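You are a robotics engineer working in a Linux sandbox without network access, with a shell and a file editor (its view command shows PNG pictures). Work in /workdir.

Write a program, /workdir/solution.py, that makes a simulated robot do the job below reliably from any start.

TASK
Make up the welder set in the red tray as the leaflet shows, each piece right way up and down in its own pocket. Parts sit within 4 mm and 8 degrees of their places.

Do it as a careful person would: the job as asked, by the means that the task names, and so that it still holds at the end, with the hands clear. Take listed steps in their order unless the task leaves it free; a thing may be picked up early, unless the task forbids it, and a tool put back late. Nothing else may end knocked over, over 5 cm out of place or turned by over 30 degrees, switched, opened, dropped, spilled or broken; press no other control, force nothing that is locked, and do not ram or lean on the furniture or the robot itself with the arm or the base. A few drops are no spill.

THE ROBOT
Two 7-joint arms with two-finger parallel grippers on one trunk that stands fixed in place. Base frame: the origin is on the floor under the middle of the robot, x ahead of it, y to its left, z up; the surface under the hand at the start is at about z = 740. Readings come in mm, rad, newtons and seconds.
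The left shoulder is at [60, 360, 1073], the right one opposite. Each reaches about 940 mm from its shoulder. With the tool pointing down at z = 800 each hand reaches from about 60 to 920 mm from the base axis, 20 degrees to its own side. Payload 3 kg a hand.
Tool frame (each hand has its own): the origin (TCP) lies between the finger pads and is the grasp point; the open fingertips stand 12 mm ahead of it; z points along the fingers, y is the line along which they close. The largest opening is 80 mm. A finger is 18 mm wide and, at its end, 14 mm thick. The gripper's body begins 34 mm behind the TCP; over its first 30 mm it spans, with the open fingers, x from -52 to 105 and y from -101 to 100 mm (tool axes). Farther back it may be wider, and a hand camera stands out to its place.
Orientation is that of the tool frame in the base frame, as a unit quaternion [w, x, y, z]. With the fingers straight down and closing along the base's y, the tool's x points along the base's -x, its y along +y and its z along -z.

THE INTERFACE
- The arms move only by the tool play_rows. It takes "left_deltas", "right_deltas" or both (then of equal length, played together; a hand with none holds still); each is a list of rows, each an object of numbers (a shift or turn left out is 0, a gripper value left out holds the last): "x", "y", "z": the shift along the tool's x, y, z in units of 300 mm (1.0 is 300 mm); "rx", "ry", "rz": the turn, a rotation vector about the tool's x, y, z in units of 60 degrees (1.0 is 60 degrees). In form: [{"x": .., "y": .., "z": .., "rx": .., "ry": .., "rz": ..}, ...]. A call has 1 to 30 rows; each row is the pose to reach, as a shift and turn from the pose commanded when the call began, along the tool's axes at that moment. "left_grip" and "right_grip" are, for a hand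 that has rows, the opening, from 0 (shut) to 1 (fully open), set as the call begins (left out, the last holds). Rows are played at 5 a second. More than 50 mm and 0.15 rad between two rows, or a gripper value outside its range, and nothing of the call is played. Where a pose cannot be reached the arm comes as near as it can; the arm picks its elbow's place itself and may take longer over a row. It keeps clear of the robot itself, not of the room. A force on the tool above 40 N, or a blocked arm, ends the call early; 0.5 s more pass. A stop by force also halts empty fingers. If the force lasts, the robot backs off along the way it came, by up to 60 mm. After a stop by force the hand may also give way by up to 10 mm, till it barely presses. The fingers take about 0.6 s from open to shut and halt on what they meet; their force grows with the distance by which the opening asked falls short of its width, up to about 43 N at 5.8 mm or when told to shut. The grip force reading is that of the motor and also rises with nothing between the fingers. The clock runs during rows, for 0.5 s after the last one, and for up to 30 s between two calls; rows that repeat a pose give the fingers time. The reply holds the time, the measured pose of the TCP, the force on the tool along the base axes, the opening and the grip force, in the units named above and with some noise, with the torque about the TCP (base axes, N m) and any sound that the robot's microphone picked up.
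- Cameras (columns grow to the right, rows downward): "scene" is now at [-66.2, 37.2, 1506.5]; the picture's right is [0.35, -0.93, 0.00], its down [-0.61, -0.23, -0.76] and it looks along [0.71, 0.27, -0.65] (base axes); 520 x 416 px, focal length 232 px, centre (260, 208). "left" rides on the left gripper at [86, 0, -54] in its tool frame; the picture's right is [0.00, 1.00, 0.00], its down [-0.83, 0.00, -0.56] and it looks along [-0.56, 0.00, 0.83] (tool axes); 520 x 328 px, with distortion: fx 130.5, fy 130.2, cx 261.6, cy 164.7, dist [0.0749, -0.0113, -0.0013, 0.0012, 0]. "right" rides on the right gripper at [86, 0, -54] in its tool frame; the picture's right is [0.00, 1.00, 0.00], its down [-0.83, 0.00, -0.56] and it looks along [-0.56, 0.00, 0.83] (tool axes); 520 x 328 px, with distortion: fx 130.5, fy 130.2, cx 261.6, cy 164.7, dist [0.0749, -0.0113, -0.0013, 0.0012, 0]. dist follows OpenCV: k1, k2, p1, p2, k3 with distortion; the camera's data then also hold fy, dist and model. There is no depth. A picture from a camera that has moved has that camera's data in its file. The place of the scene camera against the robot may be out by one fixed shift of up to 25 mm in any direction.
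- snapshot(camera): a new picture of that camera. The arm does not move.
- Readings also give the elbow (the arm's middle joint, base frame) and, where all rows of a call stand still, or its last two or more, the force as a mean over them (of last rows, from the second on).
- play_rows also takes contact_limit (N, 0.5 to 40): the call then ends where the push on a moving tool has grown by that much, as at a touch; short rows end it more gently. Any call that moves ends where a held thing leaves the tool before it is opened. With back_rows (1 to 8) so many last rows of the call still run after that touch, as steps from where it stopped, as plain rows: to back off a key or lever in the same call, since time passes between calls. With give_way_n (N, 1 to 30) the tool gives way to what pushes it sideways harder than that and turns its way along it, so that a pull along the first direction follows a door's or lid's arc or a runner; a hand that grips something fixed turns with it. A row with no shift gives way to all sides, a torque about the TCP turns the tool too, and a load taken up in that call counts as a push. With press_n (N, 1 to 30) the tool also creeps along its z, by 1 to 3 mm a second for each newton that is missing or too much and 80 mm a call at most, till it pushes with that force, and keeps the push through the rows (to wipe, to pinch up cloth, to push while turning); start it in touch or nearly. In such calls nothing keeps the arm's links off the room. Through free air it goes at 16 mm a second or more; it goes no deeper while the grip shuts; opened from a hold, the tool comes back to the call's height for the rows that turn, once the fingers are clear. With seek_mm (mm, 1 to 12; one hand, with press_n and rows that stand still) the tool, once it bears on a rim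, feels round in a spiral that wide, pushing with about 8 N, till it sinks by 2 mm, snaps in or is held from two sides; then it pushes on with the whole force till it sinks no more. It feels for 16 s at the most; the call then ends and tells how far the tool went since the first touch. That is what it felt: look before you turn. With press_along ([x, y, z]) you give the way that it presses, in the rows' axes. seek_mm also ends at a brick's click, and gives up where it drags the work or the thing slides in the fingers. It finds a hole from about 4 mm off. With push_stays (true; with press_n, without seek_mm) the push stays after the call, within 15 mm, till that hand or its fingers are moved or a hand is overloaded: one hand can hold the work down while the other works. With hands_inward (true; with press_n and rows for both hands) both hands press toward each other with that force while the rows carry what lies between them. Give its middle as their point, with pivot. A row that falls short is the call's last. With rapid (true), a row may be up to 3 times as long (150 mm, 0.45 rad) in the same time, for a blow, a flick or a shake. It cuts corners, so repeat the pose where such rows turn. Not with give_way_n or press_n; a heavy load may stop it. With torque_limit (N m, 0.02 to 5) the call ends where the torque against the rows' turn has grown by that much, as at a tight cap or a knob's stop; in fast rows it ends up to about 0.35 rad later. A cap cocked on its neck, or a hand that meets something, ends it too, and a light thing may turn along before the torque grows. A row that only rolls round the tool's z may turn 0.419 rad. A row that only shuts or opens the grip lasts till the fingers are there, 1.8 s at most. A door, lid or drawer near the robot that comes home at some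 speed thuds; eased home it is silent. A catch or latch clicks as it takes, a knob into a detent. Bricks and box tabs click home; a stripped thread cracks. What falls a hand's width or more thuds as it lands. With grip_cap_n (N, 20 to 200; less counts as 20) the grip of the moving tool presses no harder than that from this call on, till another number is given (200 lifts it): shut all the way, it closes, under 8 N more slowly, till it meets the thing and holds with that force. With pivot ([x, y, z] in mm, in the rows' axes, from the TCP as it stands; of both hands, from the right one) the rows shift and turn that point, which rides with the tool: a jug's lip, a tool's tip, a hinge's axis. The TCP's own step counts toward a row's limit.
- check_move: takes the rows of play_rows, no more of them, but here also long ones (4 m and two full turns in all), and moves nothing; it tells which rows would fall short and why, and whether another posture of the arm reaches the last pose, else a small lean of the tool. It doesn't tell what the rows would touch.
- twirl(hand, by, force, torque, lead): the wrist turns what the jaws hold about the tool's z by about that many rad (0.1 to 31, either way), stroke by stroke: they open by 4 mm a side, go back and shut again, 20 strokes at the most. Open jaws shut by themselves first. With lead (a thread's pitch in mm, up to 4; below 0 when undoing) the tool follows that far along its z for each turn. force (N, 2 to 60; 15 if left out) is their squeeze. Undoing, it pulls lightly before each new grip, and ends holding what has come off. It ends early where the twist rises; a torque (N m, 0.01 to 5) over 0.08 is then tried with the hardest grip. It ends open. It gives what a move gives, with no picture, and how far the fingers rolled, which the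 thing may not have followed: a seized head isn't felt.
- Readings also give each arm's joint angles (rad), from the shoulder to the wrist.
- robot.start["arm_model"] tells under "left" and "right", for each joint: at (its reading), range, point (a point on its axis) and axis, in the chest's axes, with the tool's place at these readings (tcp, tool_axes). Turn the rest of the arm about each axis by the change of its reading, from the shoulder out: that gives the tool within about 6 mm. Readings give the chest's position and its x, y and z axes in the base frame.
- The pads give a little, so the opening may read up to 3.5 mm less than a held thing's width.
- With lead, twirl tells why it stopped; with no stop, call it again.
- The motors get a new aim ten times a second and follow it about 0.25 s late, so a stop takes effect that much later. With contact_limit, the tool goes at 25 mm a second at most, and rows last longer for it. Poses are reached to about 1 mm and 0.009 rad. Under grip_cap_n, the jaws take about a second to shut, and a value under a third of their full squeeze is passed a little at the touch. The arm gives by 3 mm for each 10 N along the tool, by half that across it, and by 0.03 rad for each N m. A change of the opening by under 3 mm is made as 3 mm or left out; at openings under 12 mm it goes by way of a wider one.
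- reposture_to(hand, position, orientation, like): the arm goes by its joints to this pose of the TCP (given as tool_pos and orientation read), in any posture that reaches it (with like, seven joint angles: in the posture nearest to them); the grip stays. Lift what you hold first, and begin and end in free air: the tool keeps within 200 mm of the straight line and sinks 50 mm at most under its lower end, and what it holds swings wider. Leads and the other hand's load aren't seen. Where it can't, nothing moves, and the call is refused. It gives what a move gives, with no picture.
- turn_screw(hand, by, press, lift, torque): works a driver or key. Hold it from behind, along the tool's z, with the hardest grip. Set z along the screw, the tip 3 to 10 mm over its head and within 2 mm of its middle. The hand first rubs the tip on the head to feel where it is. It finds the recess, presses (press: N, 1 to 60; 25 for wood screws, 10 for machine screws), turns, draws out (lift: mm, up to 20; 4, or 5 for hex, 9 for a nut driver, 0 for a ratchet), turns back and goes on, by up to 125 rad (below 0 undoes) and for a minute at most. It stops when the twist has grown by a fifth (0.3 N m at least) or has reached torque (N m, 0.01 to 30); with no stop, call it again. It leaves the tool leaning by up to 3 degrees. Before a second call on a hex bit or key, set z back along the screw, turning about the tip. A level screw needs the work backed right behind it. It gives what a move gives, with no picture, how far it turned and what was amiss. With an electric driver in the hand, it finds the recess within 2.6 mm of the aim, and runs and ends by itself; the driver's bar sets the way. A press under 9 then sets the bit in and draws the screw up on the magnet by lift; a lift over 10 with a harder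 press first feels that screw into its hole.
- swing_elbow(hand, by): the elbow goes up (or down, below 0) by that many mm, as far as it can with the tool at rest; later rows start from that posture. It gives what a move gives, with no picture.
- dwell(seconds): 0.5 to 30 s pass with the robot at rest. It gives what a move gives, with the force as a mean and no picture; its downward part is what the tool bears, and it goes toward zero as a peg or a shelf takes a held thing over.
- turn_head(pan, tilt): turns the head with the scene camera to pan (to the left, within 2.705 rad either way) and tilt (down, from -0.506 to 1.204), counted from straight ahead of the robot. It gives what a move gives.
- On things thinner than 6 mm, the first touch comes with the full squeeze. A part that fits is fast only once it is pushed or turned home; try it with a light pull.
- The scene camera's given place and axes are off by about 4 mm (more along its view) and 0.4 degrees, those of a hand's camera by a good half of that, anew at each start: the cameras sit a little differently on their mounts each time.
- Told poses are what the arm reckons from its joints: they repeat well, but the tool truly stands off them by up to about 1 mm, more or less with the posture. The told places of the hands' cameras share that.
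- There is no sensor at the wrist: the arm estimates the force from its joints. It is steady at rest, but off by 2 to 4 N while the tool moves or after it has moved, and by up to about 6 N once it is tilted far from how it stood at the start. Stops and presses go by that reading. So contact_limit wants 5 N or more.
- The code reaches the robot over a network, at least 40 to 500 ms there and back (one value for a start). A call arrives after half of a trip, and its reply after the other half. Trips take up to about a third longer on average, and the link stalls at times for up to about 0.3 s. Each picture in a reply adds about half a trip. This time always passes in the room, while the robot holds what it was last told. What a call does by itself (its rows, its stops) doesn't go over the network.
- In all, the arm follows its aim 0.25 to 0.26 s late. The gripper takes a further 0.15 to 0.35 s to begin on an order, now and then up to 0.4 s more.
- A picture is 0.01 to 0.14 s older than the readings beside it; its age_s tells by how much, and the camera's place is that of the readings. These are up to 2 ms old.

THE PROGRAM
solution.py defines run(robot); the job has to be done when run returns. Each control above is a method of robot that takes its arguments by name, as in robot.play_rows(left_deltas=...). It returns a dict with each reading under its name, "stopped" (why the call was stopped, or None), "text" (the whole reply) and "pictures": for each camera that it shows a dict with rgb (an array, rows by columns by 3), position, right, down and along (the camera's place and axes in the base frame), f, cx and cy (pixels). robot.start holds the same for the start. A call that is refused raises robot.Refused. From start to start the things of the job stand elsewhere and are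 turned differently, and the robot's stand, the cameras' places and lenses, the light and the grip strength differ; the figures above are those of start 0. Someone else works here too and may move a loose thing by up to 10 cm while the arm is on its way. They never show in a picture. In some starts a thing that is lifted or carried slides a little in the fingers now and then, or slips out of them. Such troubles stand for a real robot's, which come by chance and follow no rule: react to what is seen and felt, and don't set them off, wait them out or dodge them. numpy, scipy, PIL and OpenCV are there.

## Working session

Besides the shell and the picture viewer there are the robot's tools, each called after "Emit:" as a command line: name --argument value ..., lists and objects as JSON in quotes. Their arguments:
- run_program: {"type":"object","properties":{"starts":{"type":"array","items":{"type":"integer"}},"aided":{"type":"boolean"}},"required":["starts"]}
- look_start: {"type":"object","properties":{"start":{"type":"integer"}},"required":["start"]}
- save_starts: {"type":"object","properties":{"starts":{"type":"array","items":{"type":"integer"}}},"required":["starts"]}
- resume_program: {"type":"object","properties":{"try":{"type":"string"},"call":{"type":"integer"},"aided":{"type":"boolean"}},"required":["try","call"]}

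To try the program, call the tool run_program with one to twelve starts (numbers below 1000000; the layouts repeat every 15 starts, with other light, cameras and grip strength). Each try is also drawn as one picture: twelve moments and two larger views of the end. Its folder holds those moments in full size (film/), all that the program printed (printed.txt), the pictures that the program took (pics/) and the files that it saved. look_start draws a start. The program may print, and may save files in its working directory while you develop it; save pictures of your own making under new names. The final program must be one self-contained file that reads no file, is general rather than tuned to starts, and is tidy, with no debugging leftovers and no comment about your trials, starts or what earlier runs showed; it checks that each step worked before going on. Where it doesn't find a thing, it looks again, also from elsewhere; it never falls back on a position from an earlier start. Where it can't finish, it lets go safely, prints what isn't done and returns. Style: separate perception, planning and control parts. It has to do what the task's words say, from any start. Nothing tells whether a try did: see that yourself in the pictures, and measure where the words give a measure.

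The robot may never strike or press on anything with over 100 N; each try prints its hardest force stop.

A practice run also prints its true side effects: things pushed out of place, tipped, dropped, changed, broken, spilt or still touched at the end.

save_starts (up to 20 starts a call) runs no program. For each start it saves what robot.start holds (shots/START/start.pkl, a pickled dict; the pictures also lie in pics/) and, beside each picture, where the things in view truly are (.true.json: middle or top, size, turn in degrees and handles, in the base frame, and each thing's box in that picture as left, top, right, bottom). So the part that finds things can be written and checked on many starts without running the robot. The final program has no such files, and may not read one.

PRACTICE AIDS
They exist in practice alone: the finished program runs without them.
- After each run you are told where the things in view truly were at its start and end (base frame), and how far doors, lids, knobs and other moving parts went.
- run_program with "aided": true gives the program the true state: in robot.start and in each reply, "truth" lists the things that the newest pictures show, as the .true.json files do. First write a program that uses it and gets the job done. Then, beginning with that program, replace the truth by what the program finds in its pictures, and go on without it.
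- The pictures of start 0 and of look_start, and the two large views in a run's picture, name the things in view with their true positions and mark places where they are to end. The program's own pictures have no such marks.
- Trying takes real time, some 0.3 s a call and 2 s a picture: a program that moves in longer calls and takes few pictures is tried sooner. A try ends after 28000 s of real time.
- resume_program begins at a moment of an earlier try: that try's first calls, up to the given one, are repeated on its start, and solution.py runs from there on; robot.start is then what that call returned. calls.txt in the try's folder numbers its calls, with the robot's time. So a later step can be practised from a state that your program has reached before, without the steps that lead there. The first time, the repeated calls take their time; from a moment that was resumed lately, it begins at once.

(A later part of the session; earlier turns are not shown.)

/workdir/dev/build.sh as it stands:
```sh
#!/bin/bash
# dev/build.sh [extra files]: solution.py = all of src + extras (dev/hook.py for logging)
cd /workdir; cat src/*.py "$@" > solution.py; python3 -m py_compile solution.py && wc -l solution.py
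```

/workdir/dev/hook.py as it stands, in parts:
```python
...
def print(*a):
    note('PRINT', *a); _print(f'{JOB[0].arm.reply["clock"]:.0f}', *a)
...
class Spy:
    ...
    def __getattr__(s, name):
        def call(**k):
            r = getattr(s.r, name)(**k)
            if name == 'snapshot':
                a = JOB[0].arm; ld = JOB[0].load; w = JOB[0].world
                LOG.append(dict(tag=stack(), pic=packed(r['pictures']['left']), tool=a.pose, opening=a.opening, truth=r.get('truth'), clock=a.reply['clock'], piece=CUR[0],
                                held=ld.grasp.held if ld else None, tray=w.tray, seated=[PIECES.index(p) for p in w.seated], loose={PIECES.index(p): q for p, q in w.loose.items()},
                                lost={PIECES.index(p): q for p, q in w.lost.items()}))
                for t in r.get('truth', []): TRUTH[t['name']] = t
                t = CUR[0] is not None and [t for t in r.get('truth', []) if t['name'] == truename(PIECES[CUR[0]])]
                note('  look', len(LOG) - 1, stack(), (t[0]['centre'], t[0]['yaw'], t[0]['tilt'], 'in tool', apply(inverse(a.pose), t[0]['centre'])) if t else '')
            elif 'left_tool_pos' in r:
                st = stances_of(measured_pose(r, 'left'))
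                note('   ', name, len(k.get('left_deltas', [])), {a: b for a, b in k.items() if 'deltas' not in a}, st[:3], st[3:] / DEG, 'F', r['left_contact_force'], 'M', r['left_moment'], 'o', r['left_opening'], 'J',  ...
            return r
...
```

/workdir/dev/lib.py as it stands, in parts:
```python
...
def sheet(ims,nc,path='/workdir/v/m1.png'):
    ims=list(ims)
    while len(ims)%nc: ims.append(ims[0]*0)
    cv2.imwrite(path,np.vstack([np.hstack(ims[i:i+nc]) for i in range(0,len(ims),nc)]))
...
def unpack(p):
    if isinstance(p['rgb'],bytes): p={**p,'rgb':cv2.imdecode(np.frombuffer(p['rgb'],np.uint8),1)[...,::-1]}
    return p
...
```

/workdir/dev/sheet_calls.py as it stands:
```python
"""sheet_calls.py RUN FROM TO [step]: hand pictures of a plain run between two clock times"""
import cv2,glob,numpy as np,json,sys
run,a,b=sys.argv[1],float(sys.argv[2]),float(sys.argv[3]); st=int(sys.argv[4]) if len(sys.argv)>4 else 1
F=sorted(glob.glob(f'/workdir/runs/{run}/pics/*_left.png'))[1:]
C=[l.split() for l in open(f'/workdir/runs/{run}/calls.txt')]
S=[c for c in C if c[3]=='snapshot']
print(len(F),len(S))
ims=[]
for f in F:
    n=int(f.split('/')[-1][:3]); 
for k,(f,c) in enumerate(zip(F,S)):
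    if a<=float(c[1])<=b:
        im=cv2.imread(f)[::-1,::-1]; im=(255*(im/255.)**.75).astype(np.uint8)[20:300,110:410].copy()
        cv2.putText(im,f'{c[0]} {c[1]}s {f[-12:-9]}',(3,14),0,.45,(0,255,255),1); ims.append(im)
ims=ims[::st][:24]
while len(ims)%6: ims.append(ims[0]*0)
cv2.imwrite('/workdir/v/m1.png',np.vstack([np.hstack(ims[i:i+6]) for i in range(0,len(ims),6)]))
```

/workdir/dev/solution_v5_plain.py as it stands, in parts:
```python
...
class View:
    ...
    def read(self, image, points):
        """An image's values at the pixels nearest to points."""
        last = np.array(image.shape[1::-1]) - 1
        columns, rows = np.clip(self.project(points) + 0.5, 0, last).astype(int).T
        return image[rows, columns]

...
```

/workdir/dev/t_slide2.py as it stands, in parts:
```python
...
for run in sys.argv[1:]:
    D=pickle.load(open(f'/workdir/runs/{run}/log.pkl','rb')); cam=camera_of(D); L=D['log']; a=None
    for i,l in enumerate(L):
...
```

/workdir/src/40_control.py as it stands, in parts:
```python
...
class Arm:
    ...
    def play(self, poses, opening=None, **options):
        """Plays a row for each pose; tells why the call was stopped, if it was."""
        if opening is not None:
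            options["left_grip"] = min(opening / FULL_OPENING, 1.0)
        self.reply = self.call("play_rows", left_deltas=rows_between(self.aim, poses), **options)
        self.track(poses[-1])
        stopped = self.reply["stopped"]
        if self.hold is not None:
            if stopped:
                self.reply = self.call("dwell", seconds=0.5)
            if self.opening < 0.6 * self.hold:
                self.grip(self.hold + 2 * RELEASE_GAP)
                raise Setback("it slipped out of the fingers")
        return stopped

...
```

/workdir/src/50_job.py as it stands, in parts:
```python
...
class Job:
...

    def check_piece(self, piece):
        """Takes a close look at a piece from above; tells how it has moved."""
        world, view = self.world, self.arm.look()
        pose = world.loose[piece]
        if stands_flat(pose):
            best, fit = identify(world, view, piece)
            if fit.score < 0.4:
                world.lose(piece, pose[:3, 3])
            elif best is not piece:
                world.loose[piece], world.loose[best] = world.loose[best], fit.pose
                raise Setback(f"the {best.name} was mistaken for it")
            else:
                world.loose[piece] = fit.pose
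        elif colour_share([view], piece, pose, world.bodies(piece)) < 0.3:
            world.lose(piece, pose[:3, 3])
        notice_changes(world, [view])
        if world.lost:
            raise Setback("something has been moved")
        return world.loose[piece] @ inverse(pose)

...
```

Emit:
resume_program --try "035_start103" --call 351

```text
start 103: the program ran to its end; ended at 690 s after 3 calls; force stops 1, the hardest at 40 N; side effects: none; picture: runs/039_start103/film.png
truly, at the start (base frame, mm): moulded set tray middle [555.0, 380.0, 752.0], turned -86.0 degrees; twenty millimetre socket die middle [719.0, -38.0, 754.0], turned -110.0 degrees; twenty millimetre spigot die middle [329.0, 269.0, 755.0], turned 1.0 degrees; twenty-five millimetre socket die middle [678.0, 150.0, 755.0], turned -149.0 degrees; twenty-five millimetre spigot die middle [599.0, -27.0, 756.0], turned -67.0 degrees; thirty-two millimetre socket die middle [653.0, 46.0, 756.0], turned 163.0 degrees; thirty-two millimetre spigot die middle [448.0, 63.0, 757.0], turned -127.0 degrees; forty millimetre socket die middle [443.0, -24.0, 758.0], turned -87.0 degrees; forty millimetre spigot die middle [527.0, 93.0, 759.0], turned 41.0 degrees; tested pipe welder middle [620.0, 630.0, 768.0], turned 0.0 degrees; welder stand middle [534.0, 798.0, 759.0], turned 163.0 degrees; wax marker middle [666.0, 767.0, 748.0], turned 36.0 degrees; round tape measure middle [401.0, 647.0, 751.0], turned 126.0 degrees; ceramic spacer middle [500.0, -95.0, 752.0], turned -90.0 degrees; ceramic spacer middle [552.0, -95.0, 752.0], turned -90.0 degrees; short spacer middle [605.0, -80.0, 747.0], turned -90.0 degrees
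truly, at the end (base frame, mm): moulded set tray middle [555.0, 380.0, 752.0], turned -85.0 degrees; twenty millimetre socket die middle [517.0, 511.0, 766.0], turned -103.0 degrees; twenty millimetre spigot die middle [458.0, 507.0, 769.0], turned 7.0 degrees; twenty-five millimetre socket die middle [522.0, 457.0, 767.0], turned -149.0 degrees; twenty-five millimetre spigot die middle [462.0, 453.0, 770.0], turned -52.0 degrees; thirty-two millimetre socket die middle [527.0, 395.0, 768.0], turned 166.0 degrees; thirty-two millimetre spigot die middle [467.0, 390.0, 771.0], turned -123.0 degrees; forty millimetre socket die middle [533.0, 326.0, 770.0], turned -91.0 degrees; forty millimetre spigot die middle [472.0, 322.0, 773.0], turned 35.0 degrees; tested pipe welder middle [624.0, 626.0, 768.0], turned 0.0 degrees; welder stand middle [518.0, 774.0, 759.0], turned -172.0 degrees; wax marker middle [506.0, 227.0, 765.0], turned 94.0 degrees; round tape measure middle [575.0, 490.0, 765.0], turned 141.0 degrees; mounting flange middle [515.0, -655.0, 747.0], turned -90.0 degrees; heat shield middle [510.0, -225.0, 747.0], turned -90.0 degrees
clock: 686.9
left_tool_pos: [519.2, 774.1, 831.5]
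left_orientation: [0.001, 0.652, 0.758, 0.001]
left_contact_force: [-0.4, -1.5, 0.4]
left_moment: [0.11, -0.1, 0.13]
left_opening: 29.8
left_finger_force: 0.0
left_joint angles: [-0.606, 0.557, -0.131, 1.957, 0.119, 0.634, -2.234]
left_elbow: [248.1, 503.0, 1297.9]
right_tool_pos: [349.6, -450.1, 1099.4]
right_orientation: [0.0, 0.0, 1.0, 0.0]
right_contact_force: [-0.5, 1.7, -2.0]
right_moment: [-0.1, -0.01, -0.04]
right_opening: 80.0
right_finger_force: 0.0
right_joint angles: [0.145, -0.883, -0.372, 2.702, -0.297, 1.3, -0.016]
right_elbow: [-129.1, -418.1, 1333.0]
left joints allow a turn about the tool's z of: [2.094, -4.887]
chest position: [0.1, -0.2, 1072.9]
chest axes: [[1.0, 0.0, 0.0], [0.0, 1.0, 0.0], [0.0, 0.0, 1.0]]
head pan, tilt: [0.447, 0.881]
stops so far: 1, the hardest at 40 N
stopped in row 4 (left hand): the held thing
688.0 39.6 0.1
689.1 39.6 0.1
690.5 0.0 31.3 None
```

```bash
cd /workdir && python3 - <<'E'
p='src/40_control.py'; s=open(p).read()
s=s.replace('''            if self.opening < 0.6 * self.hold:
''','''            if self.opening < 0.6 * self.hold or self.reply["left_finger_force"] < 4:
''',1)
open(p,'w').write(s)
p='dev/hook.py'; s=open(p).read()
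s=s.replace("'o', r['left_opening'], 'J'","'o', r['left_opening'], 'ff', r['left_finger_force'], 'J'")
open(p,'w').write(s)
E
dev/build.sh dev/hook.py
```

```text
2191 solution.py
```

Emit:
run_program --starts '[112,113,114,115,116,117,118,119,120,121,122,123]' --aided true

```text
start 112: the program ran to its end; ended at 771 s after 363 calls; force stops 0; side effects: none; picture: runs/040_start112/film.png
truly, at the start (base frame, mm): moulded set tray middle [540.0, 411.0, 752.0], turned -170.0 degrees; twenty millimetre socket die middle [555.0, 134.0, 754.0], turned 141.0 degrees; twenty millimetre spigot die middle [613.0, 36.0, 755.0], turned -142.0 degrees; twenty-five millimetre socket die middle [625.0, 151.0, 755.0], turned -14.0 degrees; twenty-five millimetre spigot die middle [347.0, 152.0, 756.0], turned -111.0 degrees; thirty-two millimetre socket die middle [715.0, -11.0, 756.0], turned 125.0 degrees; thirty-two millimetre spigot die middle [519.0, -46.0, 757.0], turned 21.0 degrees; forty millimetre socket die middle [865.0, 62.0, 758.0], turned 4.0 degrees; forty millimetre spigot die middle [552.0, 215.0, 759.0], turned -165.0 degrees; tested pipe welder middle [711.0, 772.0, 768.0], turned -101.0 degrees; welder stand middle [294.0, 671.0, 759.0], turned -21.0 degrees; wax marker middle [425.0, 738.0, 748.0], turned -120.0 degrees; round tape measure middle [291.0, 510.0, 751.0], turned -165.0 degrees; ceramic spacer middle [500.0, -95.0, 752.0], turned -90.0 degrees; ceramic spacer middle [552.0, -95.0, 752.0], turned -90.0 degrees; short spacer middle [605.0, -80.0, 747.0], turned -90.0 degrees
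truly, at the end (base frame, mm): moulded set tray middle [534.0, 411.0, 752.0], turned -169.0 degrees; twenty millimetre socket die middle [661.0, 464.0, 766.0], turned 144.0 degrees; twenty millimetre spigot die middle [650.0, 523.0, 769.0], turned -145.0 degrees; twenty-five millimetre socket die middle [608.0, 453.0, 767.0], turned -10.0 degrees; twenty-five millimetre spigot die middle [597.0, 512.0, 770.0], turned -116.0 degrees; thirty-two millimetre socket die middle [547.0, 442.0, 768.0], turned 131.0 degrees; thirty-two millimetre spigot die middle [534.0, 500.0, 771.0], turned 24.0 degrees; forty millimetre socket die middle [479.0, 427.0, 770.0], turned 37.0 degrees; forty millimetre spigot die middle [467.0, 486.0, 773.0], turned -162.0 degrees; tested pipe welder middle [547.0, 352.0, 776.0], turned -169.0 degrees; welder stand middle [413.0, 449.0, 769.0], turned 11.0 degrees; wax marker middle [377.0, 442.0, 765.0], turned 66.0 degrees; round tape measure middle [645.0, 405.0, 765.0], turned 118.0 degrees; leaflet middle [861.0, 349.0, 873.0], turned -92.0 degrees; mounting flange middle [515.0, -655.0, 747.0], turned -90.0 degrees; heat shield middle [510.0, -225.0, 747.0], turned -90.0 degrees
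262 40 mm socket die: it has slid in the fingers.
544 wax marker: it slipped out of the fingers.
728 pipe welder: it has slid in the fingers.
771 The welder set is made up.

start 113: the program ran to its end; ended at 559 s after 306 calls; force stops 0; side effects: none; picture: runs/040_start113/film.png
truly, at the start (base frame, mm): moulded set tray middle [654.0, 424.0, 752.0], turned -87.0 degrees; twenty millimetre socket die middle [719.0, 112.0, 754.0], turned -171.0 degrees; twenty millimetre spigot die middle [705.0, 15.0, 755.0], turned 116.0 degrees; twenty-five millimetre socket die middle [574.0, 88.0, 755.0], turned 118.0 degrees; twenty-five millimetre spigot die middle [853.0, 113.0, 756.0], turned 129.0 degrees; thirty-two millimetre socket die middle [565.0, 177.0, 756.0], turned -101.0 degrees; thirty-two millimetre spigot die middle [646.0, 148.0, 757.0], turned -20.0 degrees; forty millimetre socket die middle [372.0, 294.0, 758.0], turned 110.0 degrees; forty millimetre spigot die middle [784.0, 158.0, 759.0], turned 27.0 degrees; tested pipe welder middle [647.0, 668.0, 768.0], turned 2.0 degrees; welder stand middle [629.0, 867.0, 759.0], turned 91.0 degrees; wax marker middle [866.0, 724.0, 748.0], turned -87.0 degrees; round tape measure middle [348.0, 603.0, 751.0], turned 48.0 degrees; ceramic spacer middle [550.0, -45.0, 752.0], turned -90.0 degrees; ceramic spacer middle [602.0, -45.0, 752.0], turned -90.0 degrees; short spacer middle [655.0, -30.0, 747.0], turned -90.0 degrees
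truly, at the end (base frame, mm): moulded set tray middle [653.0, 423.0, 752.0], turned -86.0 degrees; twenty millimetre socket die middle [617.0, 556.0, 766.0], turned -174.0 degrees; twenty millimetre spigot die middle [557.0, 552.0, 769.0], turned 110.0 degrees; twenty-five millimetre socket die middle [621.0, 502.0, 767.0], turned 113.0 degrees; twenty-five millimetre spigot die middle [561.0, 498.0, 770.0], turned -155.0 degrees; thirty-two millimetre socket die middle [625.0, 440.0, 768.0], turned -98.0 degrees; thirty-two millimetre spigot die middle [565.0, 436.0, 771.0], turned -16.0 degrees; forty millimetre socket die middle [630.0, 370.0, 770.0], turned 118.0 degrees; forty millimetre spigot die middle [570.0, 365.0, 773.0], turned 27.0 degrees; tested pipe welder middle [712.0, 427.0, 776.0], turned -86.0 degrees; welder stand middle [600.0, 308.0, 769.0], turned 94.0 degrees; wax marker middle [602.0, 271.0, 765.0], turned -86.0 degrees; round tape measure middle [674.0, 533.0, 765.0], turned 53.0 degrees; leaflet middle [924.0, 420.0, 873.0], turned -90.0 degrees; mounting flange middle [565.0, -605.0, 747.0], turned -90.0 degrees
106 20 mm socket die: it has slid in the fingers.
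466 welder stand: it has slid in the fingers.
559 The welder set is made up.

start 114: the program ran to its end; ended at 694 s after 326 calls; force stops 0; side effects: none; picture: runs/040_start114/film.png
truly, at the start (base frame, mm): moulded set tray middle [600.0, 412.0, 752.0], turned -92.0 degrees; twenty millimetre socket die middle [706.0, 199.0, 754.0], turned 171.0 degrees; twenty millimetre spigot die middle [809.0, 73.0, 755.0], turned -139.0 degrees; twenty-five millimetre socket die middle [677.0, 135.0, 755.0], turned -69.0 degrees; twenty-five millimetre spigot die middle [518.0, 107.0, 756.0], turned 131.0 degrees; thirty-two millimetre socket die middle [323.0, 52.0, 756.0], turned 125.0 degrees; thirty-two millimetre spigot die middle [427.0, 62.0, 757.0], turned -122.0 degrees; forty millimetre socket die middle [404.0, 261.0, 758.0], turned -176.0 degrees; forty millimetre spigot die middle [573.0, 198.0, 759.0], turned -94.0 degrees; tested pipe welder middle [606.0, 655.0, 768.0], turned -3.0 degrees; welder stand middle [573.0, 846.0, 759.0], turned 14.0 degrees; wax marker middle [762.0, 827.0, 748.0], turned -51.0 degrees; round tape measure middle [309.0, 489.0, 751.0], turned -94.0 degrees; ceramic spacer middle [500.0, -45.0, 752.0], turned -90.0 degrees; ceramic spacer middle [552.0, -45.0, 752.0], turned -90.0 degrees; short spacer middle [605.0, -30.0, 747.0], turned -90.0 degrees
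truly, at the end (base frame, mm): moulded set tray middle [600.0, 413.0, 752.0], turned -92.0 degrees; twenty millimetre socket die middle [577.0, 548.0, 766.0], turned 179.0 degrees; twenty millimetre spigot die middle [517.0, 550.0, 769.0], turned -91.0 degrees; twenty-five millimetre socket die middle [574.0, 493.0, 767.0], turned -71.0 degrees; twenty-five millimetre spigot die middle [515.0, 496.0, 770.0], turned 130.0 degrees; thirty-two millimetre socket die middle [573.0, 432.0, 768.0], turned 123.0 degrees; thirty-two millimetre spigot die middle [513.0, 434.0, 771.0], turned -130.0 degrees; forty millimetre socket die middle [571.0, 362.0, 770.0], turned -173.0 degrees; forty millimetre spigot die middle [511.0, 364.0, 773.0], turned -107.0 degrees; tested pipe welder middle [658.0, 411.0, 776.0], turned -92.0 degrees; welder stand middle [535.0, 303.0, 769.0], turned 88.0 degrees; wax marker middle [535.0, 266.0, 765.0], turned -38.0 degrees; round tape measure middle [632.0, 520.0, 765.0], turned -100.0 degrees; leaflet middle [868.0, 415.0, 873.0], turned -91.0 degrees; mounting flange middle [515.0, -605.0, 747.0], turned -90.0 degrees
147 25 mm socket die: it has slid in the fingers.
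184 32 mm socket die: it slipped out of the fingers.
482 wax marker: it slipped out of the fingers.
590 welder stand: it has slid in the fingers.
694 The welder set is made up.

start 115: the program ran to its end; ended at 494 s after 284 calls; force stops 0; side effects: none; picture: runs/040_start115/film.png
truly, at the start (base frame, mm): moulded set tray middle [627.0, 347.0, 752.0], turned -93.0 degrees; twenty millimetre socket die middle [294.0, 96.0, 754.0], turned -34.0 degrees; twenty millimetre spigot die middle [495.0, 17.0, 755.0], turned 73.0 degrees; twenty-five millimetre socket die middle [410.0, 102.0, 755.0], turned 172.0 degrees; twenty-five millimetre spigot die middle [424.0, 209.0, 756.0], turned 74.0 degrees; thirty-two millimetre socket die middle [681.0, 115.0, 756.0], turned 16.0 degrees; thirty-two millimetre spigot die middle [537.0, 76.0, 757.0], turned 10.0 degrees; forty millimetre socket die middle [853.0, 19.0, 758.0], turned -142.0 degrees; forty millimetre spigot die middle [622.0, 5.0, 759.0], turned 123.0 degrees; tested pipe welder middle [606.0, 601.0, 768.0], turned 1.0 degrees; welder stand middle [799.0, 706.0, 759.0], turned -77.0 degrees; wax marker middle [495.0, 733.0, 748.0], turned -28.0 degrees; round tape measure middle [400.0, 614.0, 751.0], turned -8.0 degrees; ceramic spacer middle [500.0, -95.0, 752.0], turned -90.0 degrees; ceramic spacer middle [552.0, -95.0, 752.0], turned -90.0 degrees; short spacer middle [605.0, -80.0, 747.0], turned -90.0 degrees
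truly, at the end (base frame, mm): moulded set tray middle [627.0, 347.0, 752.0], turned -93.0 degrees; twenty millimetre socket die middle [607.0, 483.0, 766.0], turned -29.0 degrees; twenty millimetre spigot die middle [547.0, 486.0, 769.0], turned 69.0 degrees; twenty-five millimetre socket die middle [604.0, 428.0, 767.0], turned 171.0 degrees; twenty-five millimetre spigot die middle [545.0, 431.0, 770.0], turned 79.0 degrees; thirty-two millimetre socket die middle [601.0, 366.0, 768.0], turned 13.0 degrees; thirty-two millimetre spigot die middle [542.0, 370.0, 771.0], turned 8.0 degrees; forty millimetre socket die middle [597.0, 297.0, 770.0], turned -75.0 degrees; forty millimetre spigot die middle [537.0, 300.0, 773.0], turned 123.0 degrees; tested pipe welder middle [686.0, 343.0, 776.0], turned -93.0 degrees; welder stand middle [559.0, 238.0, 769.0], turned -93.0 degrees; wax marker middle [557.0, 202.0, 765.0], turned -93.0 degrees; round tape measure middle [661.0, 454.0, 765.0], turned -3.0 degrees; leaflet middle [875.0, 398.0, 873.0], turned -91.0 degrees; mounting flange middle [515.0, -655.0, 747.0], turned -90.0 degrees; heat shield middle [510.0, -225.0, 747.0], turned -90.0 degrees
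494 The welder set is made up.

start 116: the program ran to its end; ended at 582 s after 307 calls; force stops 0; side effects: none; picture: runs/040_start116/film.png
truly, at the start (base frame, mm): moulded set tray middle [627.0, 346.0, 752.0], turned -93.0 degrees; twenty millimetre socket die middle [664.0, 116.0, 754.0], turned 104.0 degrees; twenty millimetre spigot die middle [351.0, 151.0, 755.0], turned -34.0 degrees; twenty-five millimetre socket die middle [520.0, 39.0, 755.0], turned 33.0 degrees; twenty-five millimetre spigot die middle [775.0, 108.0, 756.0], turned 153.0 degrees; thirty-two millimetre socket die middle [780.0, -11.0, 756.0], turned 134.0 degrees; thirty-two millimetre spigot die middle [448.0, 194.0, 757.0], turned -28.0 degrees; forty millimetre socket die middle [533.0, -43.0, 758.0], turned 5.0 degrees; forty millimetre spigot die middle [411.0, 105.0, 759.0], turned -95.0 degrees; tested pipe welder middle [598.0, 619.0, 768.0], turned -179.0 degrees; welder stand middle [520.0, 829.0, 759.0], turned 17.0 degrees; wax marker middle [781.0, 809.0, 748.0], turned 4.0 degrees; round tape measure middle [398.0, 445.0, 751.0], turned -149.0 degrees; short spacer middle [605.0, -80.0, 747.0], turned -90.0 degrees; ceramic spacer middle [552.0, -95.0, 752.0], turned -90.0 degrees; ceramic spacer middle [500.0, -95.0, 752.0], turned -90.0 degrees
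truly, at the end (base frame, mm): moulded set tray middle [626.0, 345.0, 752.0], turned -92.0 degrees; twenty millimetre socket die middle [605.0, 480.0, 766.0], turned 102.0 degrees; twenty millimetre spigot die middle [545.0, 482.0, 769.0], turned -28.0 degrees; twenty-five millimetre socket die middle [603.0, 427.0, 767.0], turned 29.0 degrees; twenty-five millimetre spigot die middle [542.0, 429.0, 770.0], turned 151.0 degrees; thirty-two millimetre socket die middle [600.0, 364.0, 768.0], turned 178.0 degrees; thirty-two millimetre spigot die middle [540.0, 368.0, 771.0], turned -34.0 degrees; forty millimetre socket die middle [596.0, 294.0, 770.0], turned 3.0 degrees; forty millimetre spigot die middle [537.0, 297.0, 773.0], turned -99.0 degrees; tested pipe welder middle [685.0, 343.0, 776.0], turned -92.0 degrees; welder stand middle [560.0, 235.0, 769.0], turned 88.0 degrees; wax marker middle [557.0, 199.0, 765.0], turned 87.0 degrees; round tape measure middle [659.0, 452.0, 765.0], turned -143.0 degrees; leaflet middle [879.0, 359.0, 873.0], turned -90.0 degrees; mounting flange middle [515.0, -655.0, 747.0], turned -90.0 degrees; heat shield middle [510.0, -225.0, 747.0], turned -90.0 degrees
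114 20 mm socket die: it has slid in the fingers.
582 The welder set is made up.

start 117: the program ran to its end; ended at 602 s after 301 calls; force stops 0; side effects: none; picture: runs/040_start117/film.png
truly, at the start (base frame, mm): moulded set tray middle [620.0, 366.0, 752.0], turned -93.0 degrees; twenty millimetre socket die middle [806.0, 70.0, 754.0], turned -109.0 degrees; twenty millimetre spigot die middle [423.0, 186.0, 755.0], turned 167.0 degrees; twenty-five millimetre socket die middle [452.0, 16.0, 755.0], turned -80.0 degrees; twenty-five millimetre spigot die middle [694.0, 2.0, 756.0], turned 69.0 degrees; thirty-two millimetre socket die middle [316.0, 279.0, 756.0], turned -125.0 degrees; thirty-two millimetre spigot die middle [481.0, 156.0, 757.0], turned 11.0 degrees; forty millimetre socket die middle [702.0, 113.0, 758.0], turned 46.0 degrees; forty millimetre spigot die middle [597.0, 104.0, 759.0], turned 41.0 degrees; tested pipe welder middle [599.0, 640.0, 768.0], turned 1.0 degrees; welder stand middle [672.0, 866.0, 759.0], turned -93.0 degrees; wax marker middle [774.0, 798.0, 748.0], turned -147.0 degrees; round tape measure middle [607.0, 788.0, 751.0], turned 32.0 degrees; ceramic spacer middle [500.0, -95.0, 752.0], turned -90.0 degrees; ceramic spacer middle [552.0, -95.0, 752.0], turned -90.0 degrees; short spacer middle [605.0, -80.0, 747.0], turned -90.0 degrees
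truly, at the end (base frame, mm): moulded set tray middle [620.0, 366.0, 752.0], turned -93.0 degrees; twenty millimetre socket die middle [601.0, 503.0, 766.0], turned -83.0 degrees; twenty millimetre spigot die middle [540.0, 506.0, 769.0], turned 163.0 degrees; twenty-five millimetre socket die middle [597.0, 448.0, 767.0], turned -86.0 degrees; twenty-five millimetre spigot die middle [537.0, 450.0, 770.0], turned 76.0 degrees; thirty-two millimetre socket die middle [595.0, 386.0, 768.0], turned -156.0 degrees; thirty-two millimetre spigot die middle [534.0, 390.0, 771.0], turned 14.0 degrees; forty millimetre socket die middle [590.0, 317.0, 770.0], turned 48.0 degrees; forty millimetre spigot die middle [530.0, 320.0, 773.0], turned 44.0 degrees; tested pipe welder middle [680.0, 362.0, 776.0], turned -93.0 degrees; welder stand middle [553.0, 258.0, 769.0], turned -93.0 degrees; wax marker middle [551.0, 221.0, 765.0], turned -93.0 degrees; round tape measure middle [655.0, 473.0, 765.0], turned 31.0 degrees; leaflet middle [874.0, 380.0, 873.0], turned -91.0 degrees; mounting flange middle [515.0, -655.0, 747.0], turned -90.0 degrees; heat shield middle [510.0, -225.0, 747.0], turned -90.0 degrees
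602 The welder set is made up.

start 118: the program ran to its end; ended at 589 s after 314 calls; force stops 0; side effects: none; picture: runs/040_start118/film.png
truly, at the start (base frame, mm): moulded set tray middle [555.0, 380.0, 752.0], turned -86.0 degrees; twenty millimetre socket die middle [719.0, -38.0, 754.0], turned -110.0 degrees; twenty millimetre spigot die middle [329.0, 269.0, 755.0], turned 1.0 degrees; twenty-five millimetre socket die middle [678.0, 150.0, 755.0], turned -149.0 degrees; twenty-five millimetre spigot die middle [599.0, -27.0, 756.0], turned -67.0 degrees; thirty-two millimetre socket die middle [653.0, 46.0, 756.0], turned 163.0 degrees; thirty-two millimetre spigot die middle [448.0, 63.0, 757.0], turned -127.0 degrees; forty millimetre socket die middle [443.0, -24.0, 758.0], turned -87.0 degrees; forty millimetre spigot die middle [527.0, 93.0, 759.0], turned 41.0 degrees; tested pipe welder middle [620.0, 630.0, 768.0], turned 0.0 degrees; welder stand middle [534.0, 798.0, 759.0], turned 163.0 degrees; wax marker middle [666.0, 767.0, 748.0], turned 36.0 degrees; round tape measure middle [401.0, 647.0, 751.0], turned 126.0 degrees; cartridge heater middle [675.0, -144.0, 776.0], turned -90.0 degrees; short spacer middle [657.0, -80.0, 747.0], turned -90.0 degrees; short spacer middle [605.0, -80.0, 747.0], turned -90.0 degrees
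truly, at the end (base frame, mm): moulded set tray middle [555.0, 380.0, 752.0], turned -85.0 degrees; twenty millimetre socket die middle [518.0, 511.0, 766.0], turned -110.0 degrees; twenty millimetre spigot die middle [458.0, 507.0, 769.0], turned 1.0 degrees; twenty-five millimetre socket die middle [522.0, 458.0, 767.0], turned -150.0 degrees; twenty-five millimetre spigot die middle [462.0, 453.0, 770.0], turned -69.0 degrees; thirty-two millimetre socket die middle [527.0, 396.0, 768.0], turned 159.0 degrees; thirty-two millimetre spigot die middle [467.0, 392.0, 771.0], turned -120.0 degrees; forty millimetre socket die middle [533.0, 327.0, 770.0], turned -82.0 degrees; forty millimetre spigot die middle [473.0, 322.0, 773.0], turned 47.0 degrees; tested pipe welder middle [615.0, 385.0, 776.0], turned -85.0 degrees; welder stand middle [502.0, 264.0, 769.0], turned 95.0 degrees; wax marker middle [506.0, 227.0, 765.0], turned 95.0 degrees; round tape measure middle [575.0, 491.0, 765.0], turned 135.0 degrees; leaflet middle [879.0, 343.0, 873.0], turned -90.0 degrees; mounting flange middle [515.0, -655.0, 747.0], turned -90.0 degrees; heat shield middle [510.0, -225.0, 747.0], turned -90.0 degrees
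323 tape measure: it has slid in the fingers.
589 The welder set is made up.

start 119: the program ran to its end; ended at 606 s after 304 calls; force stops 0; side effects: none; picture: runs/040_start119/film.png
truly, at the start (base frame, mm): moulded set tray middle [577.0, 388.0, 752.0], turned -91.0 degrees; twenty millimetre socket die middle [660.0, 89.0, 754.0], turned 72.0 degrees; twenty millimetre spigot die middle [710.0, 9.0, 755.0], turned 107.0 degrees; twenty-five millimetre socket die middle [585.0, 135.0, 755.0], turned -76.0 degrees; twenty-five millimetre spigot die middle [516.0, 186.0, 756.0], turned 74.0 degrees; thirty-two millimetre socket die middle [809.0, 56.0, 756.0], turned 10.0 degrees; thirty-two millimetre spigot die middle [631.0, 24.0, 757.0], turned 76.0 degrees; forty millimetre socket die middle [328.0, 331.0, 758.0], turned 49.0 degrees; forty millimetre spigot die middle [734.0, 96.0, 759.0], turned -87.0 degrees; tested pipe welder middle [731.0, 684.0, 768.0], turned 177.0 degrees; welder stand middle [827.0, 784.0, 759.0], turned -89.0 degrees; wax marker middle [563.0, 785.0, 748.0], turned 75.0 degrees; round tape measure middle [397.0, 709.0, 751.0], turned 142.0 degrees; ceramic spacer middle [552.0, -95.0, 752.0], turned -90.0 degrees; short spacer middle [605.0, -80.0, 747.0], turned -90.0 degrees; ceramic spacer middle [500.0, -95.0, 752.0], turned -90.0 degrees
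truly, at the end (base frame, mm): moulded set tray middle [577.0, 388.0, 752.0], turned -91.0 degrees; twenty millimetre socket die middle [550.0, 523.0, 766.0], turned 66.0 degrees; twenty millimetre spigot die middle [491.0, 524.0, 769.0], turned 108.0 degrees; twenty-five millimetre socket die middle [550.0, 469.0, 767.0], turned -71.0 degrees; twenty-five millimetre spigot die middle [490.0, 469.0, 770.0], turned 80.0 degrees; thirty-two millimetre socket die middle [549.0, 407.0, 768.0], turned 36.0 degrees; thirty-two millimetre spigot die middle [490.0, 408.0, 771.0], turned 77.0 degrees; forty millimetre socket die middle [549.0, 337.0, 770.0], turned 18.0 degrees; forty millimetre spigot die middle [489.0, 337.0, 773.0], turned -95.0 degrees; tested pipe welder middle [636.0, 387.0, 776.0], turned -90.0 degrees; welder stand middle [514.0, 277.0, 769.0], turned -91.0 degrees; wax marker middle [515.0, 240.0, 765.0], turned 89.0 degrees; round tape measure middle [606.0, 496.0, 765.0], turned 149.0 degrees; leaflet middle [849.0, 372.0, 873.0], turned -84.0 degrees; mounting flange middle [515.0, -655.0, 747.0], turned -90.0 degrees; heat shield middle [510.0, -225.0, 747.0], turned -90.0 degrees
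606 The welder set is made up.

start 120: the program ran to its end; ended at 496 s after 269 calls; force stops 0; side effects: none; picture: runs/040_start120/film.png
truly, at the start (base frame, mm): moulded set tray middle [610.0, 371.0, 752.0], turned -89.0 degrees; twenty millimetre socket die middle [726.0, -5.0, 754.0], turned 95.0 degrees; twenty millimetre spigot die middle [435.0, 377.0, 755.0], turned -40.0 degrees; twenty-five millimetre socket die middle [528.0, 54.0, 755.0], turned -78.0 degrees; twenty-five millimetre spigot die middle [817.0, 90.0, 756.0], turned 130.0 degrees; thirty-two millimetre socket die middle [666.0, 155.0, 756.0], turned -28.0 degrees; thirty-two millimetre spigot die middle [433.0, 226.0, 757.0], turned -45.0 degrees; forty millimetre socket die middle [447.0, 108.0, 758.0], turned -118.0 degrees; forty millimetre spigot die middle [499.0, -17.0, 759.0], turned 162.0 degrees; tested pipe welder middle [743.0, 669.0, 768.0], turned -1.0 degrees; welder stand middle [456.0, 745.0, 759.0], turned -58.0 degrees; wax marker middle [785.0, 796.0, 748.0], turned -86.0 degrees; round tape measure middle [350.0, 475.0, 751.0], turned -47.0 degrees; ceramic spacer middle [500.0, -95.0, 752.0], turned -90.0 degrees; ceramic spacer middle [552.0, -95.0, 752.0], turned -90.0 degrees; short spacer middle [605.0, -80.0, 747.0], turned -90.0 degrees
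truly, at the end (base frame, mm): moulded set tray middle [610.0, 371.0, 752.0], turned -89.0 degrees; twenty millimetre socket die middle [580.0, 504.0, 766.0], turned 84.0 degrees; twenty millimetre spigot die middle [520.0, 503.0, 769.0], turned -41.0 degrees; twenty-five millimetre socket die middle [581.0, 450.0, 767.0], turned -85.0 degrees; twenty-five millimetre spigot die middle [521.0, 449.0, 770.0], turned 124.0 degrees; thirty-two millimetre socket die middle [582.0, 388.0, 768.0], turned -32.0 degrees; thirty-two millimetre spigot die middle [522.0, 387.0, 771.0], turned -46.0 degrees; forty millimetre socket die middle [583.0, 318.0, 770.0], turned -112.0 degrees; forty millimetre spigot die middle [523.0, 317.0, 773.0], turned 167.0 degrees; tested pipe welder middle [669.0, 371.0, 776.0], turned -89.0 degrees; welder stand middle [550.0, 258.0, 769.0], turned -89.0 degrees; wax marker middle [551.0, 221.0, 765.0], turned -89.0 degrees; round tape measure middle [636.0, 479.0, 765.0], turned -47.0 degrees; leaflet middle [859.0, 373.0, 873.0], turned -88.0 degrees; mounting flange middle [515.0, -655.0, 747.0], turned -90.0 degrees; heat shield middle [510.0, -225.0, 747.0], turned -90.0 degrees
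496 The welder set is made up.

start 121: the program ran to its end; ended at 602 s after 295 calls; force stops 0; side effects: none; picture: runs/040_start121/film.png
truly, at the start (base frame, mm): moulded set tray middle [627.0, 384.0, 752.0], turned -88.0 degrees; twenty millimetre socket die middle [385.0, 115.0, 754.0], turned -64.0 degrees; twenty millimetre spigot die middle [682.0, 157.0, 755.0], turned 177.0 degrees; twenty-five millimetre socket die middle [414.0, 505.0, 755.0], turned -96.0 degrees; twenty-five millimetre spigot die middle [753.0, 109.0, 756.0], turned -71.0 degrees; thirty-two millimetre socket die middle [425.0, 326.0, 756.0], turned -114.0 degrees; thirty-two millimetre spigot die middle [594.0, 94.0, 757.0], turned 169.0 degrees; forty millimetre socket die middle [380.0, 241.0, 758.0], turned -68.0 degrees; forty millimetre spigot die middle [879.0, 110.0, 759.0], turned -114.0 degrees; tested pipe welder middle [615.0, 663.0, 768.0], turned 1.0 degrees; welder stand middle [628.0, 820.0, 759.0], turned -165.0 degrees; wax marker middle [454.0, 884.0, 748.0], turned 71.0 degrees; round tape measure middle [315.0, 543.0, 751.0], turned -56.0 degrees; cartridge heater middle [675.0, -94.0, 776.0], turned -90.0 degrees; ceramic spacer middle [552.0, -45.0, 752.0], turned -90.0 degrees; short spacer middle [605.0, -30.0, 747.0], turned -90.0 degrees
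truly, at the end (base frame, mm): moulded set tray middle [628.0, 384.0, 752.0], turned -88.0 degrees; twenty millimetre socket die middle [596.0, 517.0, 766.0], turned -59.0 degrees; twenty millimetre spigot die middle [537.0, 516.0, 769.0], turned -180.0 degrees; twenty-five millimetre socket die middle [598.0, 463.0, 767.0], turned -96.0 degrees; twenty-five millimetre spigot die middle [538.0, 461.0, 770.0], turned -86.0 degrees; thirty-two millimetre socket die middle [599.0, 401.0, 768.0], turned -108.0 degrees; thirty-two millimetre spigot die middle [541.0, 399.0, 771.0], turned 166.0 degrees; forty millimetre socket die middle [603.0, 331.0, 770.0], turned -73.0 degrees; forty millimetre spigot die middle [543.0, 330.0, 773.0], turned 20.0 degrees; tested pipe welder middle [687.0, 386.0, 776.0], turned -88.0 degrees; welder stand middle [570.0, 270.0, 769.0], turned -88.0 degrees; wax marker middle [572.0, 233.0, 765.0], turned 92.0 degrees; round tape measure middle [652.0, 493.0, 765.0], turned -53.0 degrees; leaflet middle [878.0, 426.0, 873.0], turned -89.0 degrees; mounting flange middle [515.0, -605.0, 747.0], turned -90.0 degrees
602 The welder set is made up.

start 122: the program ran to its end; ended at 594 s after 326 calls; force stops 0; side effects: none; picture: runs/040_start122/film.png
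truly, at the start (base frame, mm): moulded set tray middle [485.0, 498.0, 752.0], turned -167.0 degrees; twenty millimetre socket die middle [471.0, 162.0, 754.0], turned 108.0 degrees; twenty millimetre spigot die middle [520.0, 276.0, 755.0], turned -7.0 degrees; twenty-five millimetre socket die middle [377.0, 85.0, 755.0], turned 15.0 degrees; twenty-five millimetre spigot die middle [672.0, 106.0, 756.0], turned 18.0 degrees; thirty-two millimetre socket die middle [369.0, 177.0, 756.0], turned -74.0 degrees; thirty-two millimetre spigot die middle [596.0, 255.0, 757.0], turned -119.0 degrees; forty millimetre socket die middle [692.0, 188.0, 758.0], turned -30.0 degrees; forty millimetre spigot die middle [562.0, 120.0, 759.0], turned -86.0 degrees; tested pipe welder middle [565.0, 778.0, 768.0], turned -11.0 degrees; welder stand middle [551.0, 963.0, 759.0], turned -42.0 degrees; wax marker middle [675.0, 928.0, 748.0], turned -3.0 degrees; round tape measure middle [303.0, 781.0, 751.0], turned 58.0 degrees; ceramic spacer middle [500.0, 5.0, 752.0], turned -90.0 degrees; ceramic spacer middle [552.0, 5.0, 752.0], turned -90.0 degrees; short spacer middle [605.0, 20.0, 747.0], turned -90.0 degrees
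truly, at the end (base frame, mm): moulded set tray middle [485.0, 498.0, 752.0], turned -167.0 degrees; twenty millimetre socket die middle [609.0, 555.0, 766.0], turned 102.0 degrees; twenty millimetre spigot die middle [595.0, 613.0, 769.0], turned -13.0 degrees; twenty-five millimetre socket die middle [556.0, 543.0, 767.0], turned 22.0 degrees; twenty-five millimetre spigot die middle [544.0, 601.0, 770.0], turned 13.0 degrees; thirty-two millimetre socket die middle [496.0, 528.0, 768.0], turned -77.0 degrees; thirty-two millimetre spigot die middle [482.0, 586.0, 771.0], turned -115.0 degrees; forty millimetre socket die middle [429.0, 513.0, 770.0], turned -36.0 degrees; forty millimetre spigot die middle [415.0, 571.0, 773.0], turned -81.0 degrees; tested pipe welder middle [499.0, 440.0, 776.0], turned -167.0 degrees; welder stand middle [362.0, 533.0, 769.0], turned -167.0 degrees; wax marker middle [325.0, 526.0, 765.0], turned 13.0 degrees; round tape measure middle [597.0, 494.0, 765.0], turned 51.0 degrees; leaflet middle [834.0, 503.0, 873.0], turned -90.0 degrees; mounting flange middle [515.0, -555.0, 747.0], turned -90.0 degrees
226 25 mm spigot die: it has slid in the fingers.
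241 32 mm spigot die: something has been moved.
312 40 mm spigot die: it slipped out of the fingers.
594 The welder set is made up.

start 123: the program ran to its end; ended at 484 s after 274 calls; force stops 0; side effects: none; picture: runs/040_start123/film.png
truly, at the start (base frame, mm): moulded set tray middle [616.0, 384.0, 752.0], turned -84.0 degrees; twenty millimetre socket die middle [624.0, 127.0, 754.0], turned 46.0 degrees; twenty millimetre spigot die middle [770.0, 7.0, 755.0], turned 81.0 degrees; twenty-five millimetre socket die middle [435.0, 144.0, 755.0], turned 53.0 degrees; twenty-five millimetre spigot die middle [687.0, 117.0, 756.0], turned -83.0 degrees; thirty-two millimetre socket die middle [679.0, 41.0, 756.0], turned -166.0 degrees; thirty-two millimetre spigot die middle [347.0, 116.0, 757.0], turned 76.0 degrees; forty millimetre socket die middle [517.0, 94.0, 758.0], turned -157.0 degrees; forty millimetre spigot die middle [541.0, -17.0, 759.0], turned 48.0 degrees; tested pipe welder middle [620.0, 630.0, 768.0], turned 0.0 degrees; welder stand middle [570.0, 756.0, 759.0], turned -18.0 degrees; wax marker middle [657.0, 858.0, 748.0], turned -76.0 degrees; round tape measure middle [403.0, 485.0, 751.0], turned 62.0 degrees; ceramic spacer middle [500.0, -95.0, 752.0], turned -90.0 degrees; ceramic spacer middle [552.0, -95.0, 752.0], turned -90.0 degrees; short spacer middle [605.0, -80.0, 747.0], turned -90.0 degrees
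truly, at the end (base frame, mm): moulded set tray middle [616.0, 384.0, 752.0], turned -84.0 degrees; twenty millimetre socket die middle [575.0, 514.0, 766.0], turned 49.0 degrees; twenty millimetre spigot die middle [516.0, 508.0, 769.0], turned 125.0 degrees; twenty-five millimetre socket die middle [581.0, 461.0, 767.0], turned 59.0 degrees; twenty-five millimetre spigot die middle [521.0, 454.0, 770.0], turned -77.0 degrees; thirty-two millimetre socket die middle [588.0, 399.0, 768.0], turned -159.0 degrees; thirty-two millimetre spigot die middle [529.0, 393.0, 771.0], turned 74.0 degrees; forty millimetre socket die middle [594.0, 329.0, 770.0], turned -155.0 degrees; forty millimetre spigot die middle [535.0, 323.0, 773.0], turned 52.0 degrees; tested pipe welder middle [675.0, 390.0, 776.0], turned -84.0 degrees; welder stand middle [566.0, 266.0, 769.0], turned -84.0 degrees; wax marker middle [570.0, 230.0, 765.0], turned -84.0 degrees; round tape measure middle [634.0, 495.0, 765.0], turned 65.0 degrees; leaflet middle [877.0, 377.0, 873.0], turned -91.0 degrees; mounting flange middle [515.0, -655.0, 747.0], turned -90.0 degrees; heat shield middle [510.0, -225.0, 747.0], turned -90.0 degrees
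484 The welder set is made up.
```

```bash
cd /workdir/dev && cat > t_marker3.py <<'E'
from lib import *
ims=[]
for run in ('040_start112','040_start114','040_start119'):
    D=pickle.load(open(f'/workdir/runs/{run}/log.pkl','rb')); L=D['log']
    lf=[(round(l['clock']),t['centre'],t['yaw']) for l in L for t in l['truth'] or [] if t['name']=='leaflet']
    print(run,[x for i,x in enumerate(lf) if i==0 or x[1:]!=lf[i-1][1:]])
    if run.endswith('119'): continue
    for i,l in enumerate(L):
        if l['piece']==9 and (l['tag'].endswith('take') or l['tag'].endswith('check_piece')):
            t=[t for t in l['truth'] if t['name']=='wax marker'][0]
            print(i,l['tag'],t['centre'],t['yaw'],t['tilt'])
            if l['tag'].endswith('take'):
                im=unpack(l['pic'])['rgb'][::-1,::-1,::-1][20:200,215:305]
                im=cv2.resize((255*(im/255.)**.7).astype(np.uint8),None,fx=4,fy=4,interpolation=cv2.INTER_CUBIC); cv2.putText(im,f"{run[-3:]} {i} tilt {t['tilt']}",(3,16),0,.6,(255,255,0),1); ims.append(im)
sheet(ims,len(ims))
E
python3 t_marker3.py; cd ..; for r in runs/040_*; do grep -o "o [0-9.]* ff [0-9.]*" $r/trace.txt | awk '$2>10 && $4>1.5{print $4}' | sort -n | awk '{a[NR]=$1} END{printf "%s %s %s %s | ", a[1],a[2],a[3],a[NR]}'; done; echo; grep -c reposture runs/040_*/trace.txt | tr '\n' ' ' | sed 's/runs.040_start//g; s/.trace.txt//g'
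```

```text
040_start112 [(15, [861.0, 349.0, 873.0], -92.0)]
68 put_in/take/check_piece [425.0, 738.0, 748.0] -120.0 0
69 put_in/take [425.0, 738.0, 748.0] -120.0 0
73 put_in/take/check_piece [417.0, 722.0, 748.0] -124.0 90
74 put_in/take [418.0, 722.0, 748.0] 55.0 90
040_start114 [(15, [868.0, 415.0, 873.0], -91.0)]
63 put_in/take/check_piece [762.0, 827.0, 748.0] -51.0 0
64 put_in/take [761.0, 827.0, 748.0] -51.0 0
68 put_in/take/check_piece [750.0, 832.0, 748.0] 131.0 90
69 put_in/take [750.0, 832.0, 748.0] 131.0 90
040_start119 [(15, [849.0, 372.0, 873.0], -84.0)]
26.2 26.2 26.2 27.7 | 32.0 32.2 32.3 33.7 | 38.3 38.4 38.5 39.8 | 40.1 40.3 40.4 41.8 | 27.2 27.3 27.4 28.8 | 31.2 31.3 31.4 32.6 | 27.3 27.3 27.4 28.8 | 35.2 35.2 35.3 36.7 | 41.3 41.3 41.4 42.9 | 41.2 41.3 41.4 42.8 | 28.3 28.3 28.4 29.7 | 30.3 30.4 30.5 31.6 | 
112:0 113:0 114:0 115:0 116:0 117:0 118:0 119:0 120:0 121:0 122:0 123:0 
```

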